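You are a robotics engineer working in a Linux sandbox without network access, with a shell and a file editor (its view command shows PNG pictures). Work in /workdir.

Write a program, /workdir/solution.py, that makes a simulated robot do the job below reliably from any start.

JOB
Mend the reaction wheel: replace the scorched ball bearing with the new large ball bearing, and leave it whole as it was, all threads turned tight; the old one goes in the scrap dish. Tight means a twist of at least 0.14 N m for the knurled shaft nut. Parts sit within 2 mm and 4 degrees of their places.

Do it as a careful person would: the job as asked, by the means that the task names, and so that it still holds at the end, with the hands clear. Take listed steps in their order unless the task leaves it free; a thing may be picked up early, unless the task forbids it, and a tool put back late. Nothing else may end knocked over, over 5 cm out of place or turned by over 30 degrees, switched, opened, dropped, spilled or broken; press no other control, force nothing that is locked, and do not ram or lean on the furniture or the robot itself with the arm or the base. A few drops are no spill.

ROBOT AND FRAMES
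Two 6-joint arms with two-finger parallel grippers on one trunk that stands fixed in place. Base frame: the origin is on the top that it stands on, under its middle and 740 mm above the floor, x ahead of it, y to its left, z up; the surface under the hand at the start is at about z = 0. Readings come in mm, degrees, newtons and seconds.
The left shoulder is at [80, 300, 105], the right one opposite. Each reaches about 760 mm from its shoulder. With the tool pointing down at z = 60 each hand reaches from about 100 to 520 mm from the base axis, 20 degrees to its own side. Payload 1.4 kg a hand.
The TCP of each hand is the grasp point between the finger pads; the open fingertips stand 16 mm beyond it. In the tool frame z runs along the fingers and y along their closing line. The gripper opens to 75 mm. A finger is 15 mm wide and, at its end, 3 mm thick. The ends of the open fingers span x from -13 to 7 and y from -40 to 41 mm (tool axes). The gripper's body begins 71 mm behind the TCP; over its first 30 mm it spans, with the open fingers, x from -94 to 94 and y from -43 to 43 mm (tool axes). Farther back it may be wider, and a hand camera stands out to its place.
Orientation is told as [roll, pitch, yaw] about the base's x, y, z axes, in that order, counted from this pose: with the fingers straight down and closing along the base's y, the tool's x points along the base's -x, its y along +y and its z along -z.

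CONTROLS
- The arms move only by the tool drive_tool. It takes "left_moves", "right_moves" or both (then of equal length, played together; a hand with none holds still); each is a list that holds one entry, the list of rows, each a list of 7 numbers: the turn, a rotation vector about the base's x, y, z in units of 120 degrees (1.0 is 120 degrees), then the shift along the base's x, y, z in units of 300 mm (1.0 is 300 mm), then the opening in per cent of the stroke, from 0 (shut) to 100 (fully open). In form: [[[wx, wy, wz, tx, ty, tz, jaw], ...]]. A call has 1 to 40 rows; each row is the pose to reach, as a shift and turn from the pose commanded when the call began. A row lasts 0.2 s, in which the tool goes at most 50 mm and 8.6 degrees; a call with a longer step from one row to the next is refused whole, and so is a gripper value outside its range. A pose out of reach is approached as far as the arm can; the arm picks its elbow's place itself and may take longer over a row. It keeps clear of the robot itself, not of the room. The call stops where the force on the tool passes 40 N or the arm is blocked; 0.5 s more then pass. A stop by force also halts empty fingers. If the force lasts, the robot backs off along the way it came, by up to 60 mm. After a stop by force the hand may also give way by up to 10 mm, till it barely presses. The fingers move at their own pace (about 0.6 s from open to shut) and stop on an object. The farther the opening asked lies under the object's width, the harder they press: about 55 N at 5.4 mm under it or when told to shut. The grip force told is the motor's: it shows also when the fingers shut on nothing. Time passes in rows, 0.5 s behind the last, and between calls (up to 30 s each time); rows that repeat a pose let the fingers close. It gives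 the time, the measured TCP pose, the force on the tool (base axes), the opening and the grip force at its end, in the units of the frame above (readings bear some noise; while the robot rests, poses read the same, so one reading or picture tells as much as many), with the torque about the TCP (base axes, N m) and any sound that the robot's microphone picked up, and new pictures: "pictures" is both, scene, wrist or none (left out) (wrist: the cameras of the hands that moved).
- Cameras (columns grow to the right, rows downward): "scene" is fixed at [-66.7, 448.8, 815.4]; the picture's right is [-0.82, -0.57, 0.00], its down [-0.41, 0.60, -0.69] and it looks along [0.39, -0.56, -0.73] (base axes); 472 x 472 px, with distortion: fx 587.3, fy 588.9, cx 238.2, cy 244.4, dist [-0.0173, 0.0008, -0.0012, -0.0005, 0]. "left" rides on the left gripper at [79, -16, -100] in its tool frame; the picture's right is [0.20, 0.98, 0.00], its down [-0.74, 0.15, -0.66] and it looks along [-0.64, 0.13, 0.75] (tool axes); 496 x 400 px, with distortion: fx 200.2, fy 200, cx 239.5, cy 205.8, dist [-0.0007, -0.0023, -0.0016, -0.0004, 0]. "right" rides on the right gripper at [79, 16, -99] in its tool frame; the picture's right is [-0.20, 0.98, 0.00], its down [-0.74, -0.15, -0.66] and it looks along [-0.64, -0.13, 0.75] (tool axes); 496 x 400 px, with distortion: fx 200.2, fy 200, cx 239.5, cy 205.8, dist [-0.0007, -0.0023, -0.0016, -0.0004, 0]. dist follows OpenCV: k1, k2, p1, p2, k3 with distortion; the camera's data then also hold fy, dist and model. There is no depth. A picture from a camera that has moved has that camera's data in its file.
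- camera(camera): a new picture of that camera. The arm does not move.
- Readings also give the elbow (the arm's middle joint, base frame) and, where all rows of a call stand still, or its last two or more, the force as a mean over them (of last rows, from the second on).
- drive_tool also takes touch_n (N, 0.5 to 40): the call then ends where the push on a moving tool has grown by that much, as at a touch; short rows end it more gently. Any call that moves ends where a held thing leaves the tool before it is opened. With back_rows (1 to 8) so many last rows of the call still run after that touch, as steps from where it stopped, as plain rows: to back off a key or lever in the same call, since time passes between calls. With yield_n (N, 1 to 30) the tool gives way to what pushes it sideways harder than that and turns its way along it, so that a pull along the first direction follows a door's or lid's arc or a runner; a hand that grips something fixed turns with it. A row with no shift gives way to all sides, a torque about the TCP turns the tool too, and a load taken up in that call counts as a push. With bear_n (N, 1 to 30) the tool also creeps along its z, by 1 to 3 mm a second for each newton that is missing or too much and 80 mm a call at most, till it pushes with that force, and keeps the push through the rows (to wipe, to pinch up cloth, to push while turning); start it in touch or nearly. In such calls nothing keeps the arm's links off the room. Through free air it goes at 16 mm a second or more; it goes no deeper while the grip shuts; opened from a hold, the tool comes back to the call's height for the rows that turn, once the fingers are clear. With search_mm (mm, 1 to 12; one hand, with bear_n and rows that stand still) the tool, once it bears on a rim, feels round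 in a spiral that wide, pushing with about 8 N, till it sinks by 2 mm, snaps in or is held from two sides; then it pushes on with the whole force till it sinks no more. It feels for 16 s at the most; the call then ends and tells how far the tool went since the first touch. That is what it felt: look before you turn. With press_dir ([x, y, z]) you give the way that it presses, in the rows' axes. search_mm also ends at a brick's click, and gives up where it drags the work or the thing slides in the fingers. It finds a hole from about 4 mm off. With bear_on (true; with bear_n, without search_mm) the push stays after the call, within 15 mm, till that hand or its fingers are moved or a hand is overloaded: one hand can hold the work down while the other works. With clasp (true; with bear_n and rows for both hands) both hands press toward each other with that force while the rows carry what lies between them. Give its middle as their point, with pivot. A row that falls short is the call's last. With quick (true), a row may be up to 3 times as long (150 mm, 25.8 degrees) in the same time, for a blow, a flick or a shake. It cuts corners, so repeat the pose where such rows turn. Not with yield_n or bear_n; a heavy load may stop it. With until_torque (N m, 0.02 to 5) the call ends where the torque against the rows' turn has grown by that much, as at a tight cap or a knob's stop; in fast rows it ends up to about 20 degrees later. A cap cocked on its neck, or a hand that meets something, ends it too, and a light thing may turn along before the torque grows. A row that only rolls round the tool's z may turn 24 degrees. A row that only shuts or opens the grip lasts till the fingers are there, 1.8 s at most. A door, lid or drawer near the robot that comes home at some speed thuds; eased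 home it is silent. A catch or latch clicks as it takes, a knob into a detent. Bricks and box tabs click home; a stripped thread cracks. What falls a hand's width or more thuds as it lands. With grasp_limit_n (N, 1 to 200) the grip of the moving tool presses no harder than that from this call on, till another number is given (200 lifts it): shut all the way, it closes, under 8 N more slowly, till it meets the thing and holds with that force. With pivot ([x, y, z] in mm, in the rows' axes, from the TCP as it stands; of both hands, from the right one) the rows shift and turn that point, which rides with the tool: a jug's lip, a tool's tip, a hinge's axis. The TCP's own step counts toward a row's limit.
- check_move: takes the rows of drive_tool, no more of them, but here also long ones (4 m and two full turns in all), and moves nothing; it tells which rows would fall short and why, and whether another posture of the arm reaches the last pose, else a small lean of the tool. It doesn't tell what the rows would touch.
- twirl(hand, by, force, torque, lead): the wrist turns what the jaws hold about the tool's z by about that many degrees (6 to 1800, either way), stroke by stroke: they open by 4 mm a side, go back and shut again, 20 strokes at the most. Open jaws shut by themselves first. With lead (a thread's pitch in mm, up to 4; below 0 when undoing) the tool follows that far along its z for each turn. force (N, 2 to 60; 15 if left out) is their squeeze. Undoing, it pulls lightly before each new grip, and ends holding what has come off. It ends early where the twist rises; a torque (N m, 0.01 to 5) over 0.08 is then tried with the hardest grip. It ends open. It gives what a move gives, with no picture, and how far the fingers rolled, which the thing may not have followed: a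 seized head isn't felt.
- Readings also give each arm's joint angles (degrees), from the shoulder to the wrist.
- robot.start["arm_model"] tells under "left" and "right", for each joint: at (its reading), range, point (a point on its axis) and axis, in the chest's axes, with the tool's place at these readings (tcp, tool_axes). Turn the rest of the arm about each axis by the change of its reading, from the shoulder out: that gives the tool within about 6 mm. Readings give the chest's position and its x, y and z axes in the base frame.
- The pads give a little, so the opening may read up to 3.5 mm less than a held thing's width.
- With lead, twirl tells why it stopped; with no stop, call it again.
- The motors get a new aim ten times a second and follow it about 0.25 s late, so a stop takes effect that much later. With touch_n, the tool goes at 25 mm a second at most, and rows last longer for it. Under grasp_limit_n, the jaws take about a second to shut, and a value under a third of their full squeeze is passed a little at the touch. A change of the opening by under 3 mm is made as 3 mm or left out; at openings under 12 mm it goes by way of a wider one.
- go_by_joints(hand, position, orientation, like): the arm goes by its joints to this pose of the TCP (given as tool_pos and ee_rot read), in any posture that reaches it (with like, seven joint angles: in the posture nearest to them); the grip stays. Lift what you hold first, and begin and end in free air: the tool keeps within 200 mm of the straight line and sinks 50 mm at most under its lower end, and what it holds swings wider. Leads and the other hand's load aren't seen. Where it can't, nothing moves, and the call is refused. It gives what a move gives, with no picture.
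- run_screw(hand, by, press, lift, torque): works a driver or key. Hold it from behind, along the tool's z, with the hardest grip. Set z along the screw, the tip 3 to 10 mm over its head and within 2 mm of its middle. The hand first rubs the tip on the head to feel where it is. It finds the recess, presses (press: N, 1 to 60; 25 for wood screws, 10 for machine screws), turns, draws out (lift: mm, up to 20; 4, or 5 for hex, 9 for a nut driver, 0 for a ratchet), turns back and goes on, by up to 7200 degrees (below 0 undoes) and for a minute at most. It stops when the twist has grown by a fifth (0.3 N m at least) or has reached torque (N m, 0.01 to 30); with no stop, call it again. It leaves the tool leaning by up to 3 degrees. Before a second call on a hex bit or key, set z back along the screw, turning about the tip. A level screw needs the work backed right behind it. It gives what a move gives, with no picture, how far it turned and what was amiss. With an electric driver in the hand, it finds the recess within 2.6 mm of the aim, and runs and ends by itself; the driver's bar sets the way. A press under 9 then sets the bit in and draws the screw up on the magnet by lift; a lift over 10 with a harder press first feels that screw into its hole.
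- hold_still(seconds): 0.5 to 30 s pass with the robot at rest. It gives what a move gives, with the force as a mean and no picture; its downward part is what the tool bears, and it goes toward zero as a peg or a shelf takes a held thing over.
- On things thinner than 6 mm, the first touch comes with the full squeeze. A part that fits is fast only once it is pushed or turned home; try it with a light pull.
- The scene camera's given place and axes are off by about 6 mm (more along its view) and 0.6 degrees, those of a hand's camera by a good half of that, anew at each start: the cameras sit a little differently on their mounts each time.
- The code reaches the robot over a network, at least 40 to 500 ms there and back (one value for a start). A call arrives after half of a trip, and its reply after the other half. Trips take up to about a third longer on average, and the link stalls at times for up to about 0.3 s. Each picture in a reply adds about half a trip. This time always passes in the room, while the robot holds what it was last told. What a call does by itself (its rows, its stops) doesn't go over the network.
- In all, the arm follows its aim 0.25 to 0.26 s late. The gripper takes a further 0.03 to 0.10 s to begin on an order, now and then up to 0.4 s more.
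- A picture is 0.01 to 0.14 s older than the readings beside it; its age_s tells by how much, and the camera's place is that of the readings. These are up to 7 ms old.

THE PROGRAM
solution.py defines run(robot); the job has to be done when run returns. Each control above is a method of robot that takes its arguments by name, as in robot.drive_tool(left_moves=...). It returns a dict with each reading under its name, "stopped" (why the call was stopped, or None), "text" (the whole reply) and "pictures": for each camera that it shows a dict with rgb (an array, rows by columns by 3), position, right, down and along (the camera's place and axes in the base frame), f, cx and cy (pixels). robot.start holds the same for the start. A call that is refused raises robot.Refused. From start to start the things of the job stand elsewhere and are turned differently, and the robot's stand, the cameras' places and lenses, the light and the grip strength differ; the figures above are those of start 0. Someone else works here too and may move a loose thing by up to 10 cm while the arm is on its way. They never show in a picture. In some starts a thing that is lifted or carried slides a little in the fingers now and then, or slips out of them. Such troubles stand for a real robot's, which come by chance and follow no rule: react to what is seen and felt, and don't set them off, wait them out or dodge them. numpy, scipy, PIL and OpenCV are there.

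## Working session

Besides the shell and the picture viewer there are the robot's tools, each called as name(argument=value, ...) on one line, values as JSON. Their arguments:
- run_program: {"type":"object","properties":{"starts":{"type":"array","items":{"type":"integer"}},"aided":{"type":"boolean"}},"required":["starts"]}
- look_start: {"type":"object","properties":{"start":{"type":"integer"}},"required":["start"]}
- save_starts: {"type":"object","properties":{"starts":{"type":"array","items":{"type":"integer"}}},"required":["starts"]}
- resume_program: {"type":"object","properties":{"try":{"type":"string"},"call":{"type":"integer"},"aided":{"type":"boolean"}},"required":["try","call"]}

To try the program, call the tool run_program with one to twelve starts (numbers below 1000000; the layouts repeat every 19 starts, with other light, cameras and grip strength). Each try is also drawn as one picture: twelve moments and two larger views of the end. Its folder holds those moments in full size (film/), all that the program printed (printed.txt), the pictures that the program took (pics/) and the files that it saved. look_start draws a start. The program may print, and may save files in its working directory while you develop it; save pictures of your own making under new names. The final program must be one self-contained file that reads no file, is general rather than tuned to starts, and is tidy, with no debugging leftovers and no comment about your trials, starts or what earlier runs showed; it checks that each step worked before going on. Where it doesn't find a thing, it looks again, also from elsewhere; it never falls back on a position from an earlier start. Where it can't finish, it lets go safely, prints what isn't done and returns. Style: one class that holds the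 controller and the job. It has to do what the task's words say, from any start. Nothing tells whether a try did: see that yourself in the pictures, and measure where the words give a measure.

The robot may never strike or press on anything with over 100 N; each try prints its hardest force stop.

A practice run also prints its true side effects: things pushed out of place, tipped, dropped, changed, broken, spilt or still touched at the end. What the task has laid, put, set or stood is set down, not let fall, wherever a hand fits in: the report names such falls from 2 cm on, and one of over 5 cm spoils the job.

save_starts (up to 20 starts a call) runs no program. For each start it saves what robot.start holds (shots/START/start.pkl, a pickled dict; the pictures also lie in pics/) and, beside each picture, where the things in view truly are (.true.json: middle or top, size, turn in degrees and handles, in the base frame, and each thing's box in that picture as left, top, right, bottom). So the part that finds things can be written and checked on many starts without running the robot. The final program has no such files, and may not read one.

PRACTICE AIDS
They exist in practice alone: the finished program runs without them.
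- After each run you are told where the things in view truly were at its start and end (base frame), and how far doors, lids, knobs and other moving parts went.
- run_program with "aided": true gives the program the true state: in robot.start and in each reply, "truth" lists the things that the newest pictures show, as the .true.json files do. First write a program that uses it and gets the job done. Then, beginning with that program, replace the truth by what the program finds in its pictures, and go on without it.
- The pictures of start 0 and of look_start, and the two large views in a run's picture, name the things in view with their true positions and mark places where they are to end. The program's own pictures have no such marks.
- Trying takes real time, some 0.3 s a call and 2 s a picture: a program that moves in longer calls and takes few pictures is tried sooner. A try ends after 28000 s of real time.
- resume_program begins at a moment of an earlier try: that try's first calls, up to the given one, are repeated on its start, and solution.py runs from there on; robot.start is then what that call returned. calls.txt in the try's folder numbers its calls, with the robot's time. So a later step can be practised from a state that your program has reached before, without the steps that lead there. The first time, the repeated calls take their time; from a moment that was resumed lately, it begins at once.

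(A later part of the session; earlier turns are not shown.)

```bash
cd /workdir; cat dev/p2_eye.py
```

```text
    # ---------------------------------------------------------------- seeing

    def snap(self):
        """The newest picture of the hand's camera, in linear light with the table as white."""
        if self.hand not in self.now['pictures']:
            self.call('camera', camera=self.hand)
        picture = self.now['pictures'].pop(self.hand)
        if self.mount is None:
            axes = np.transpose([picture['right'], picture['down'], picture['along']])
            self.mount = np.linalg.inv(self.read_pose(self.hand)) @ pose(
                picture['position'], Rotation.from_matrix(axes).as_matrix())
        image = (picture['rgb'].astype(np.float32) / 255) ** 2.2
        pixels = image[::4, ::4].reshape(-1, 3)
        light = pixels @ LIGHT
        white = np.median(pixels[light >= np.percentile(light, 75)], axis=0)
        return SimpleNamespace(
            image=image / white, q=self.q, width=self.width, held=self.held,
            matrix=np.array([[picture['f'], 0, picture['cx']],
                             [0, picture.get('fy', picture['f']), picture['cy']], [0, 0, 1]]),
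            dist=np.array(picture.get('dist', np.zeros(5)), float))

    def orient(self, view):
        """Place a view's camera by the arm's model as it stands, and mask the hand in it."""
        view.tool = self.true_chain(view.q)[0]
        view.camera = view.tool @ self.mount
        view.eye = view.camera[:3, 3]
        view.blind = self.shade(view, [carry(view.tool, c) for c in self.hand_pieces(view.width)])
        return view

    @staticmethod
    def hand_pieces(width):
        """Corners of convex pieces that make up the hand, in tool axes."""
        pieces = [box(BODY)]
        for side in (1, -1):
            sections = [box([(x, 7), (side * width / 2, side * (width / 2 + thick)), (z,)])
                        for z, x, thick in FINGER_SECTIONS]
            pieces += [np.vstack(pair) for pair in zip(sections, sections[1:])]
        return pieces

    @staticmethod
    def project(view, points):
        local = (np.asarray(points, float) - view.eye) @ view.camera[:3, :3]
        x, y = np.moveaxis(local[..., :2] / np.maximum(local[..., 2:], 1.0), -1, 0)
        k1, k2, p1, p2, k3 = view.dist
        r = np.minimum(x * x + y * y, 3.5)
        gain = 1 + r * (k1 + r * (k2 + r * k3))
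        bent = np.stack([x * gain + 2 * p1 * x * y + p2 * (r + 2 * x * x),
                         y * gain + p1 * (r + 2 * y * y) + 2 * p2 * x * y], -1)
        return bent * np.diag(view.matrix)[:2] + view.matrix[:2, 2]

    @staticmethod
    def ground(view, pixels, height):
        """Where the rays through pixels meet a level plane; far away for those that rise."""
        flat = cv2.undistortPoints(np.reshape(pixels, (-1, 1, 2)).astype(float), view.matrix,
                                   view.dist)[:, 0]
        rays = np.c_[flat, np.ones(len(flat))] @ view.camera[:3, :3].T
        return view.eye + rays * (height - view.eye[2]) / np.minimum(rays[:, 2:], -1e-3)

    def shade(self, view, pieces, margin=2):
        """A mask of what convex pieces cover in a view."""
        mask = np.zeros(view.image.shape[:2], np.uint8)
        for piece in pieces:
            corners = np.clip(self.project(view, piece), -3e4, 3e4).round().astype(np.int32)
            cv2.fillConvexPoly(mask, cv2.convexHull(corners), 1)
        return cv2.dilate(mask, np.ones((2 * margin + 1,) * 2, np.uint8))

    @staticmethod
    def sample(image, pixels, border=0.0, mode=cv2.INTER_LINEAR):
        grid = pixels.astype(np.float32).reshape(-1, pixels.shape[-2], 2)
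        values = cv2.remap(image, grid, None, mode, borderValue=(border,) * 4)
        return values.reshape(pixels.shape[:-1] + image.shape[2:])

    def hides(self, mask, pixels):
        inner = np.pad(mask[4:-4, 4:-4], 4, constant_values=1)
        return self.sample(inner, pixels, 1, cv2.INTER_NEAREST) > 0

    def trace(self, view, frame, outline):
        """An outline's points in the base frame and in the picture, with its normals there."""
        edges = outline(carry(np.linalg.inv(frame), view.eye))
        points = carry(frame, edges[:, :3])
        pixels = self.project(view, points)
        along = unit(self.project(view, carry(frame, edges[:, :3] + 0.2 * edges[:, 3:])) - pixels)
        return points, pixels, along[:, ::-1] * [-1, 1]

    def scan(self, view, frame, outline, plane, blind, shifts):
        """The one of these shifts that lays an outline on the strongest rising edges."""
        points, _, normals = self.trace(view, frame, outline)
        pixels = self.project(view, points + shifts[:, None])
        smooth = np.sqrt(np.maximum(cv2.GaussianBlur(plane, (0, 0), 0.8), 0) + 0.01)
        rise = self.sample(smooth, pixels + 1.5 * normals) - self.sample(smooth,
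                                                                         pixels - 1.5 * normals)
        scores = (np.clip(rise, -0.1, 0.25) * ~self.hides(blind, pixels)).mean(axis=1)
        return nudge(frame, np.r_[shifts[scores.argmax()], 0, 0, 0]), scores.max()

    def fit(self, view, frame, doubt, outline, plane, blind, is_edge, reaches=(4, 2.5, 1.5, 1.5)):
        """Move a pose till its outline lies on the picture's edges; doubt is its covariance."""
        twist, prior = np.zeros(6), np.linalg.inv(doubt)
        for reach in reaches:
            start = nudge(frame, twist)
            points, pixels, normals = self.trace(view, start, outline)
            steps = np.arange(-reach - 3, reach + 3.01, 0.5)
            across = pixels[:, None] + steps[:, None] * normals[:, None]
            along = (normals[:, ::-1] * [0.7, -0.7])[:, None]
            values = sum(self.sample(plane, across + k * along, mode=cv2.INTER_CUBIC)
                         for k in (-1, 0, 1)) / 3
            slope = ndimage.gaussian_filter1d(values, 1.5, axis=1, order=1)
            rows, peak = np.arange(len(points)), slope[:, 6:-6].argmax(axis=1) + 6
            a, b, c = (slope[rows, peak + k] for k in (-1, 0, 1))
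            offset = steps[peak] + 0.25 * (a - c) / np.minimum(a - 2 * b + c, -1e-9)
            shown = ~self.hides(blind, pixels)
            good = shown & (b >= a) & (b >= c) & is_edge(values[rows, peak - 4],
                                                         values[rows, peak + 4])
            pull = np.stack([((self.project(view, points + 0.05 * axis) - pixels) * normals).sum(1)
                             for axis in np.eye(3)], -1) / 0.05
            jacobian = np.c_[pull, np.radians(np.cross(points - start[:3, 3], pull))][good]
            offset, change = offset[good], np.zeros(6)
            for loose in (4, 2, 1, 1, 1):
                miss = offset - jacobian @ change
                weight = 1 / (0.3 ** 2 * (1 + (miss / (0.2 * reach * loose)) ** 2))
                known = jacobian.T @ (jacobian * weight[:, None]) + prior
                change = np.linalg.solve(known, jacobian.T @ (weight * offset) - prior @ twist)
            twist = twist + change
        count = int((np.abs(offset - jacobian @ change) < 0.5).sum())
        return SimpleNamespace(pose=nudge(frame, twist), doubt=np.linalg.inv(known), count=count,
                               share=count / max(shown.sum(), 1))

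    def fit_fingers(self, view):
        """Find the camera's true place on the hand from the fingers' outlines."""
        edges = []
        for side in (1, -1):
            corners = (FINGER_EDGE + [0, view.width / 2, 0]) * [1, side, 1]
            corners[-1] = corners[-2] + 0.65 * (corners[-1] - corners[-2])
            for start, end, count in zip(corners, corners[1:], (12, 3, 2, 8, 8)):
                edges.append(stroke(start, end, count) * [1, 1, 1, -side, -side, -side])
        edges = np.vstack(edges)
        self.orient(view)
        plane, blind = view.image @ LIGHT, np.zeros_like(view.blind)
        shifts = box([np.arange(-14, 14.1)] * 2 + [(-6, 0, 6)]) @ view.camera[:3, :3].T
        rough = self.scan(view, view.tool, lambda eye: edges, plane, blind, shifts)[0]
        found = self.fit(view, rough, np.diag([25.0] * 3 + [1e-4] * 3), lambda eye: edges, plane,
                         blind, lambda low, high: (low < 0.35 * high) & (high > 0.2))
        return carry(np.linalg.inv(view.tool), found.pose[:3, 3]), found.count

    @staticmethod
    def jig_outline(eye):
        edges = []
        for start, end in zip(PLATE, np.roll(PLATE, -1, axis=0)):
            faces_eye = (start + end) @ (eye[:2] - start) > 0
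            height = 0 if faces_eye else PLATE_TOP
            edges += [stroke([*a, height], [*b, height], 20) for a, b in
                      ((start, start + 0.55 * (end - start)), (start + 0.45 * (end - start), end))]
        for start, end, count in zip(LABEL, np.roll(LABEL, -1, axis=0), (3, 30, 3, 30)):
            edges.append(stroke([*start, PLATE_TOP + 0.2], [*end, PLATE_TOP + 0.2], count))
        return np.vstack(edges)

    @staticmethod
    def part_outline(name, eye):
        part, edges = PARTS[name], []
        for height, radius, side in part.rings:
            points = circle(height, radius, int(20 + radius))
            facing = ((eye - points) * (UP + part.slope * unit(points * [1, 1, 0]))).sum(axis=1)
            edges.append(np.c_[points, side * unit(np.cross(UP, points))][facing > 0])
        if part.rim:
            points = solid(part.profile)
            ahead = unit(points.mean(axis=0) - eye)
            right = unit(np.cross(ahead, [0.3, 0.2, 1.0]))
            local = (points - eye) @ np.c_[right, np.cross(ahead, right), ahead]
            flat = (local[:, :2] / local[:, 2:]).astype(np.float32)
            hull = points[cv2.convexHull(flat, clockwise=True, returnPoints=False)[:, 0]]
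            for start, end in zip(hull, np.roll(hull, -1, axis=0)):
                count = int(np.linalg.norm(end - start) / 4) + 1
                shares = (np.arange(count)[:, None] + 0.5) / count
                edges.append(np.c_[start + shares * (end - start),
                                   np.tile(part.rim * unit(end - start), (count, 1))])
        return np.vstack(edges)

    def seat(self, name):
        return self.jig @ pose(UP * PARTS[name].seat)

    def fit_jig(self, view, reaches=(6, 3, 2, 1.5)):
        """Fit the jig's plate and label; also give the fit's slope along the unknowns."""
        self.orient(view)
        pieces = [carry(self.jig, solid(TRAY))]
        pieces += [carry(self.seat(name), solid(PARTS[name].profile)) for name in self.stack]
        if view.held:
            pieces.append(carry(view.tool @ view.held.pose, solid(PARTS[view.held.name].profile)))
        lever = np.eye(6)
        lever[:3, 3:] = np.radians(np.cross(np.eye(3), self.jig[:3, 3] - view.tool[:3, 3])).T
        hand = np.c_[self.true_chain(view.q)[1], np.kron(np.eye(2), view.tool[:3, :3]), np.eye(6)]
        slope = np.c_[-lever @ hand, np.eye(6)[:, [0, 1, 5]]]
        found = self.fit(view, self.jig, slope @ self.doubt @ slope.T, self.jig_outline,
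                         view.image @ LIGHT, view.blind | self.shade(view, pieces, 3),
                         lambda low, high: (low < 0.12 * high) & (high > 0.2), reaches)
        return found, slope

    def register(self, view, reaches=(6, 3, 2, 1.5)):
        """Correct the arm's model by the jig in a view; tell whether the jig was seen."""
        keep = np.ones(21)
        keep[12:18] = np.exp(-np.abs(view.q - self.q_seen).max() / 40)
        drift = (1 - keep[12] ** 2) * np.square([1] * 3 + [0.3] * 3)
        self.error *= keep
        self.doubt *= np.outer(keep, keep)
        self.doubt[12:18, 12:18] += np.diag(drift + np.square([0.3] * 3 + [0.1] * 3))
        self.q_seen = view.q
        found, slope = self.fit_jig(view, reaches)
        view.registered = found.count >= 30 and found.share > 0.45
        if view.registered:
            before = slope @ self.doubt @ slope.T
            gain = self.doubt @ slope.T @ np.linalg.inv(before)
            seen = np.linalg.inv(view.tool) @ found.pose
            for _ in range(3):
                self.error += gain @ gap(self.true_chain(view.q)[0] @ seen, self.jig)
            self.doubt += gain @ (found.doubt - before) @ gain.T
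            self.orient(view)
        return view.registered

    def look(self):
        view = self.snap()
        self.register(view)
        return view

    def fit_part(self, view, name, frame, spread, span=0):
        """Fit a part near a pose; spread: its doubt sideways, in height and in tilt."""
        part = PARTS[name]
        plane = view.image @ part.channel

        def outline(eye):
            return self.part_outline(name, eye)

        if span:
            steps = np.arange(-span, span + 0.1, 0.8)
            frame = self.scan(view, frame, outline, plane, view.blind, box([steps, steps, [0]]))[0]
        side, height, tilt = spread
        return self.fit(view, frame, np.diag(np.square([side, side, height, tilt, tilt, 0.01])),
                        outline, plane, view.blind, lambda low, high: high - low > part.step)

    def blobs(self, view, colour, height):
        """The outlines of all patches of a colour, as points on a level plane."""
        mask = colour(*np.moveaxis(cv2.GaussianBlur(view.image, (0, 0), 0.6), -1, 0))
        mask = cv2.morphologyEx((mask & (view.blind == 0)).astype(np.uint8), cv2.MORPH_CLOSE,
                                np.ones((3, 3), np.uint8))
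        for contour in cv2.findContours(mask, cv2.RETR_EXTERNAL, cv2.CHAIN_APPROX_NONE)[0]:
            if len(contour) >= 10:
                points = self.ground(view, contour, height)[:, :2]
                if np.linalg.norm(points - self.column, axis=1).max() < 780:
                    yield points.astype(np.float32)

    def sightings(self, view, name):
        """Where a part may lie on the table in a view, and how well its outline fits there."""
        part, seen = PARTS[name], []
        height, radius = part.rings[-1][:2] if part.rings and not part.rim else part.profile[-1]
        if name == 'cover':
            height, radius = part.rings[0][:2]
        for points in self.blobs(view, part.colour, height):
            middle, size = cv2.minEnclosingCircle(points)
            if 0.6 < size / radius < 1.9 and not self.on_jig(middle, 0):
                found = self.fit_part(view, name, pose([*middle, 0]), (4, 2.5, 0.3), 6 + radius / 3)
                found.rough = np.array(middle)
                seen.append(found)
        return seen

    def on_jig(self, point, margin):
        local = carry(np.linalg.inv(self.jig), [*point[:2], 0])[:2]
        return bool(np.all(np.abs(local) < PLATE.max(axis=0) + margin))

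    def see_dish(self, view):
        """The scrap dish's middle and its long axis, if a view shows most of it."""
        best, most = None, 0.55 * np.prod(DISH.size)
        for points in self.blobs(view, DISH.colour, DISH.top / 2):
            middle, sides, angle = cv2.minAreaRect(points)
            area = cv2.contourArea(cv2.convexHull(points))
            if area > most and max(sides) < 1.7 * DISH.size[1]:
                most, best = area, pose([*middle, 0], turn(UP * (angle + 90 * (sides[1] > sides[0]))))
        return best

    def find_jig(self, view):
        """Look for the jig under each blue patch of the cover's size, at any turn."""
        self.orient(view)
        cover, best = PARTS['cover'], (45, None)
        plane = view.image @ LIGHT
        steps = np.arange(-24, 24.1, 3)
        for points in self.blobs(view, is_blue, cover.seat + cover.rings[0][0]):
            middle, size = cv2.minEnclosingCircle(points)
            if not 40 < size < 95:
                continue
            tries = [self.scan(view, pose([*middle, 0], turn(UP * yaw)), self.jig_outline, plane,
                               view.blind, box([steps, steps, [0]])) for yaw in range(-180, 180, 5)]
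            for frame, _ in sorted(tries, key=lambda pair: -pair[1])[:6]:
                self.error[18:] = [*frame[:2, 3], gap(frame, np.eye(4))[5]]
                count = self.fit_jig(view, WIDE_REACHES)[0].count
                if count > best[0]:
                    best = (count, self.error[18:].copy())
        return best

    def clear_table(self, views):
        """A grid of table points, and how far each is from all that isn't plain, bare table."""
        grid = box([np.arange(0, 700, 5), np.arange(-750, 750, 5), [0]])
        clear = np.zeros(len(grid), bool)
        for view in views:
            light = np.log(cv2.GaussianBlur(view.image @ LIGHT, (0, 0), 1) + 0.01)
            rough = cv2.morphologyEx(light, cv2.MORPH_GRADIENT, np.ones((3, 3), np.uint8))
            tint = np.ptp(cv2.blur(view.image, (3, 3)), axis=2)
            taken = (light < np.log(0.4)) | (rough > 0.1) | (tint > 0.16) | (view.blind > 0)
            pixels = self.project(view, grid).reshape(300, -1, 2)
            clear |= (~self.hides(taken.astype(np.uint8), pixels).ravel()
                      & (np.linalg.norm(grid - view.eye, axis=1) < 600))
        room = ndimage.distance_transform_edt(np.pad(clear.reshape(300, -1), 1))[1:-1, 1:-1]
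        return grid, 5 * room.ravel()
```

```bash
cd /workdir; cat dev/p3_hand.py dev/p4_job.py dev/p9_main.py
```

```text
    # ---------------------------------------------------------------- reaching and carrying

    @staticmethod
    def grip_of(name, lean=0.0):
        """A part's pose in tool axes when it is gripped with the hand leaning outward."""
        axes = turn([0, lean, 0]) @ DOWN
        toe = ((PAD_MIDDLE - FINGER_EDGE[1:3]) @ axes[:, 2]).max()
        return pose(PAD_MIDDLE - axes[:, 2] * (PARTS[name].toe + toe), axes)

    def hand_for(self, foot, grip, yaw=0.0, tip=0.0):
        """The hand's pose that stands a gripped part upright at foot, or tipped outward by tip."""
        direction = self.bearing_of(foot)
        axes = turn(UP * (direction + yaw)) @ DOWN
        axis = axes @ grip[:3, 2]
        axes = turn(unit(np.cross(axis, UP)) * np.degrees(np.arccos(min(axis[2], 1)))) @ axes
        axes = turn(turn(UP * direction) @ [0, -tip, 0]) @ axes
        return pose(foot - axes @ grip[:3, 3], axes)

    def reach(self, foot, grip, yaw=0.0):
        """Like hand_for, tipped outward no more than the arm needs to get there."""
        for tip in range(0, 46, 2):
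            goal = self.hand_for(foot, grip, yaw, tip)
            if self.joints_for(goal) is not None:
                return goal
        raise RuntimeError('a place is out of reach')

    def obstacles(self, skip=()):
        """Upright cylinders (x, y, radius, top) round all that the hand has to keep off."""
        tall = [(*self.now['chest position'][:2], 50, 900), (*self.column, 62, 900),
                (self.column[0], -self.column[1], 62, 900)]
        low = [(*carry(self.jig, [*corner * 0.6, 0])[:2], 46, 20) for corner in PLATE]
        low += [(*self.jig[:2, 3], radius, top) for radius, top in ((57, 24), (7, SHAFT_TIP))]
        stands = {**self.places, **{name: self.seat(name) for name in self.stack}}
        for name, frame in stands.items():
            if name == 'dish' and name not in skip:
                low += [(*carry(frame, [x, y, 0])[:2], 25, DISH.top)
                        for x in (-35, 0, 35) for y in (-20, 20)]
            elif name not in skip:
                low += [(*frame[:2, 3], radius, frame[2, 3] + height)
                        for height, radius in PARTS[name].profile[1:]]
        return np.array(tall + low)

    def clearance(self, goal, width, obstacles):
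        """How far the hand and its load stay from the obstacles."""
        pieces = self.hand_pieces(width) + [box(CAMERA_BODY)]
        points = [(piece[:, None] + share * (piece - piece[:, None])).reshape(-1, 3)
                  for piece in pieces for share in (0.25, 0.5)]
        if self.held:
            points.append(carry(self.held.pose, solid(PARTS[self.held.name].profile[:2])[::4]))
        points = carry(goal, np.vstack(points))
        aside = np.linalg.norm(points[:, None, :2] - obstacles[:, :2], axis=2) - obstacles[:, 2]
        return np.maximum(aside, points[:, 2:] - obstacles[:, 3]).min()

    def route(self, foot, grip, yaw=0.0):
        """Poses up, across and down to a part's place, as low as the things in between allow."""
        goal, obstacles = self.reach(foot, grip, yaw), self.obstacles()
        obstacles = obstacles[obstacles[:, 3] < 500]
        here = carry(self.tool, grip[:3, 3])
        if np.linalg.norm(here[:2] - foot[:2]) < 12:
            return [goal]
        heading = turn(-UP * self.bearing_of(here)) @ self.tool[:3, 1]
        yaw_here = np.degrees(np.arctan2(-heading[0], heading[1]))
        base = max(carry(grip, [0, 0, 0])[2] - FINGER_EDGE[1, 2], 0) * (self.held is None)
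        for level in np.arange(22, 150, 12) - base:
            rise = here[2] < level - 3
            start = self.reach(np.r_[here[:2], level], grip, yaw_here) if rise else self.tool
            end = self.reach(np.r_[foot[:2], level], grip, yaw) if foot[2] < level else goal
            ends = (self.solve(start, self.q)[0], self.joints_for(end))
            if all(self.clearance(self.true_chain(self.between(*ends, share))[0],
                                  max(self.jaw, self.width), obstacles) > 9
                   for share in np.linspace(0.08, 0.92, 12)):
                break
        return [start] * int(rise) + [end] + [goal] * int(foot[2] < level)

    def travel(self, foot, grip, yaw=0.0, **options):
        return self.go(*self.route(foot, grip, yaw), **options)

    def align(self, goal_in, tolerance, tries=4, **options):
        """Look and correct until the hand is at the pose that goal_in reads from the view."""
        for attempt in range(tries + 1):
            goal = goal_in(self.look())
            miss = gap(goal, self.tool)
            worst = max(np.linalg.norm(miss[:2]), abs(miss[2]) / 1.3, np.linalg.norm(miss[3:5]))
            if worst < tolerance * (1 + 0.2 * attempt) or attempt == tries:
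                return worst < 2 * tolerance
            self.go(goal, pictures='wrist', **options)

    def grasp(self, name, frame):
        """Shut the fingers on a part that stands at frame, and tell whether they hold it."""
        self.set_jaw(0, grasp_limit_n=200)
        if not -4 < self.width - PARTS[name].width < 1.5:
            return False
        self.held = SimpleNamespace(name=name, pose=np.linalg.inv(self.tool) @ frame)
        return True

    def release(self, spare=12):
        name, self.held = self.held.name, None
        self.set_jaw(PARTS[name].width + spare)

    def load_foot(self):
        return carry(self.tool, self.held.pose[:3, 3])

    def gauge(self, view, spread=(1.5, 1.5, 1.5)):
        """Measure how the held part sits in the fingers."""
        found = self.fit_part(view, self.held.name, view.tool @ self.held.pose, spread, 4)
        if found.count >= 14 and found.share > 0.4:
            self.held.pose = np.linalg.inv(view.tool) @ found.pose
            return True
        return False

    def set_down(self, foot, yaw=0.0):
        """Lower the held part until what is under it bears it, then let go and rise."""
        name, grip = self.held.name, self.held.pose
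        self.go(self.reach(foot + UP * 6, grip, yaw))
        for depth in (1.5, 4, 7):
            self.go(self.reach(foot - UP * depth, grip, yaw), speed=30, free=False,
                    push=-PARTS[name].weight - 1.5)
            if self.load_foot()[2] > foot[2] - depth - 1.5:
                break
        self.places[name] = pose(self.load_foot() * [1, 1, 0])
        self.release()
        self.go(self.reach(foot + UP * (PARTS[name].top - PARTS[name].toe + 12), grip, yaw))

    # ---------------------------------------------------------------- finding things

    def stow_other_hand(self):
        """Draw the idle hand back and to its own side, out of the way."""
        hand = 'right' if self.hand == 'left' else 'left'
        start, outward = self.read_pose(hand), -np.sign(self.column[1])
        goal = pose([270, outward * 400, 175], turn(UP * outward * 25) @ turn([0, -10, 0]) @ DOWN)
        twist = gap(goal, start)
        rows = [[*(twist[3:] * k / 1200), *(twist[:3] * k / 3000), 100.0] for k in range(1, 11)]
        self.call('drive_tool', **{hand + '_moves': [np.array(rows).tolist()]})

    def overlook(self, direction, distance=205):
        """A view of the table from high up."""
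        axes = turn(UP * direction) @ turn([0, -12, 0]) @ DOWN
        self.go(pose(self.around(direction, distance, 200), axes), jaw=75, pictures='wrist')
        return self.snap()

    def survey(self):
        """Calibrate the camera, then find the wheel, the dish, the new bearing and bare table."""
        inward = -np.sign(self.column[1])
        views = [self.snap()]
        views += [self.overlook(inward * direction) for direction in (0, -28, 30, 55, 80)]
        fits = [self.fit_fingers(view) for view in views]
        most = max(count for _, count in fits)
        if most < 30:
            raise RuntimeError('the camera does not show the fingers')
        self.mount[:3, 3] -= np.median([shift for shift, count in fits if count > 0.8 * most], 0)
        tries = [self.find_jig(view) for view in views]
        best = int(np.argmax([count for count, _ in tries]))
        if tries[best][1] is None:
            raise RuntimeError('the wheel was not found')
        self.error[18:] = tries[best][1]
        for view in [views[best]] + views[:best] + views[best + 1:]:
            self.register(view, WIDE_REACHES)
        self.grid, self.room = self.clear_table([self.orient(view) for view in views])
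        self.note_dish(views)
        self.note_part(views, 'new bearing')

    def note_dish(self, views):
        seen = [dish for dish in map(self.see_dish, views) if dish is not None]
        if seen:
            middle = np.median([dish[:3, 3] for dish in seen], axis=0)
            self.places['dish'] = min(seen, key=lambda dish: np.linalg.norm(dish[:3, 3] - middle))
        return bool(seen)

    def note_part(self, views, name):
        """Take the place where most views, and those that fit best, show a part."""
        seen = [found for view in views for found in self.sightings(view, name)]

        def support(found):
            return sum(0.3 + other.share * (other.count >= 14) for other in seen
                       if np.linalg.norm(other.rough - found.rough) < 25) + found.share

        if seen and support(max(seen, key=support)) > 1:
            self.places[name] = pose(max(seen, key=support).pose[:3, 3] * [1, 1, 0])
            return True
        return False

    def parking_spot(self, name):
        """A bare place near the wheel where the hand can stand a part and take it up again."""
        radius, wheel = PARTS[name].profile[0][1], self.jig[:3, 3]
        distance = np.linalg.norm(self.grid[:, :2] - self.column, axis=1)
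        spare = self.room - radius - 22
        for other, frame in self.places.items():
            size = 70 if other == 'dish' else PARTS[other].profile[0][1]
            apart = 70 if 'cover' in (name, other) else 45
            spare = np.minimum(spare, np.linalg.norm(self.grid - frame[:3, 3], axis=1)
                               - radius - size - apart)
        cost = (np.linalg.norm(self.grid - wheel, axis=1) + 12 * np.maximum(-spare, 0)
                + 3 * np.maximum(np.abs(distance - 290) - 70, 0)
                + 1.5 * np.maximum(self.grid[:, 0] - wheel[0] - 20, 0)
                + 0.6 * np.maximum((wheel[1] - self.grid[:, 1]) * np.sign(self.column[1]) + 60, 0))
        obstacles = self.obstacles()
        for index in np.argsort(cost)[:400:3]:
            goal = self.hand_for(self.grid[index], self.held.pose)
            if (self.joints_for(goal) is not None
                    and self.clearance(goal, PARTS[name].width + 14, obstacles) > 8):
                return self.grid[index]
        raise RuntimeError('there is no room to put the %s down' % name)

    # ---------------------------------------------------------------- taking the wheel apart

    def over_seat(self, name, height=0.0):
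        return self.jig[:3, 3] + UP * (PARTS[name].seat + height)

    def clear_height(self, name):
        """How far over its seat a part has to be to pass over the rest of the wheel."""
        return (SHAFT_TIP + 4 * (name == 'cover') + 8) - PARTS[name].seat

    def least_lean(self, name):
        foot = self.over_seat(name, self.clear_height(name) + 10)
        return next((lean for lean in range(0, 30, 2) if self.joints_for(
            self.hand_for(foot, self.grip_of(name, lean))) is not None), 30)

    def pull_off(self, name):
        """Grip a part in the wheel and pull, harder step by step, until it comes."""
        part, grip = PARTS[name], self.grip_of(name, self.least_lean(name))
        above = max(SHAFT_TIP - part.seat, part.top) - part.toe + 8
        self.jaw = part.width + 16
        self.travel(self.over_seat(name, above), grip, pictures='wrist')
        self.align(lambda view: self.reach(self.over_seat(name, above), grip), 3)
        self.go(self.hand_for(self.over_seat(name), grip), speed=60, pictures='wrist')
        self.align(lambda view: self.hand_for(self.over_seat(name), grip), 0.8)
        if not self.grasp(name, self.seat(name)):
            raise RuntimeError('the %s could not be gripped' % name)
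        for pull in (5, 11, 17, 23, 29, 34):
            self.go(self.hand_for(self.over_seat(name, 2), self.held.pose), push=pull, free=False)
            if self.load_foot()[2] > part.seat + 6:
                break
        else:
            raise RuntimeError('the %s does not come off' % name)
        self.stack = self.stack[:self.stack.index(name)]
        self.go(self.reach(self.over_seat(name, self.clear_height(name)), self.held.pose), speed=70,
                free=False, pictures='wrist')

    def nut_height(self, view, guess):
        """How far over its seat the nut stands on the shaft, from the dark hole in its top."""
        ring = circle(*PARTS['nut'].rings[0][:2], 24)
        edges = np.c_[ring, unit(np.cross(UP, ring))]
        plane = view.image @ LIGHT
        frame = self.scan(view, self.jig @ pose(UP * (PARTS['nut'].seat + guess)), lambda eye: edges,
                          plane, view.blind, box([[0], [0], np.arange(-4, 4.1, 0.5)]))[0]
        found = self.fit(view, frame, np.diag(np.square([0.1, 0.1, 3] + [0.01] * 3)),
                         lambda eye: edges, plane, view.blind,
                         lambda low, high: low < 0.7 * high, (2, 1.5))
        return found.pose[2, 3] - PARTS['nut'].seat if found.count >= 10 else None

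    def approach_nut(self, height, yaw):
        """Bring the open fingers round the nut, rolled to yaw; give the nut's height as seen."""
        grip, seen = self.grip_of('nut'), [height]

        def goal_in(view):
            measured = self.nut_height(view, height)
            seen.append(seen[-1] if measured is None else measured)
            return self.hand_for(self.over_seat('nut', seen[-1] + 0.5), grip, yaw)

        self.go(self.hand_for(self.over_seat('nut', height + 0.5), grip, yaw), jaw=44, spin=110,
                quick=True, pictures='wrist')
        self.align(goal_in, 1.0, 3)
        return seen[-1]

    def unscrew_nut(self):
        """Undo the nut stroke by stroke under a light pull, until it comes away in the hand."""
        grip, height, rise = self.grip_of('nut'), 0.0, PITCH * STROKE / 180
        self.jaw = 44
        self.travel(self.over_seat('nut', 22), grip, pictures='wrist')
        self.align(lambda view: self.hand_for(self.over_seat('nut', 22), grip), 3)
        self.go(self.hand_for(self.over_seat('nut', 18), grip, -STROKE), spin=110, quick=True)
        for _ in range(16):
            height = self.approach_nut(height, -STROKE)
            if not self.grasp('nut', self.jig @ pose(UP * (PARTS['nut'].seat + height))):
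                raise RuntimeError('the nut could not be gripped')
            height += rise
            end = self.hand_for(self.over_seat('nut', height), self.held.pose, STROKE)
            self.go(end, spin=110, quick=True, free=False)
            if height > 5:
                self.go(end, push=4.5, free=False)
                if self.load_foot()[2] > PARTS['nut'].seat + height + 4.5:
                    self.stack.remove('nut')
                    self.go(self.hand_for(self.over_seat('nut', 22), self.held.pose, STROKE))
                    self.go(self.hand_for(self.over_seat('nut', 22), self.held.pose), spin=110,
                            quick=True, pictures='wrist')
                    return
                self.go(end, free=False)
            self.held = None
        raise RuntimeError('the nut does not come off')

    def park(self):
        spot = self.parking_spot(self.held.name)
        self.travel(spot + UP * 20, self.held.pose, pictures='wrist')
        self.gauge(self.look())
        self.set_down(spot)

    # ---------------------------------------------------------------- the job

    def steps(self):
        return [
            ('find', lambda: (self.stow_other_hand(), self.survey())),
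            ('cover off', lambda: (self.pull_off('cover'), self.park())),
            ('nut off', lambda: (self.unscrew_nut(), self.park())),
            ('flywheel off', lambda: (self.pull_off('flywheel'), self.park())),
            ('old off', lambda: self.pull_off('old bearing')),
        ]

    def work(self):
        for name, step in self.steps():
            step()


def run(robot):
    WheelMender(robot).work()
```

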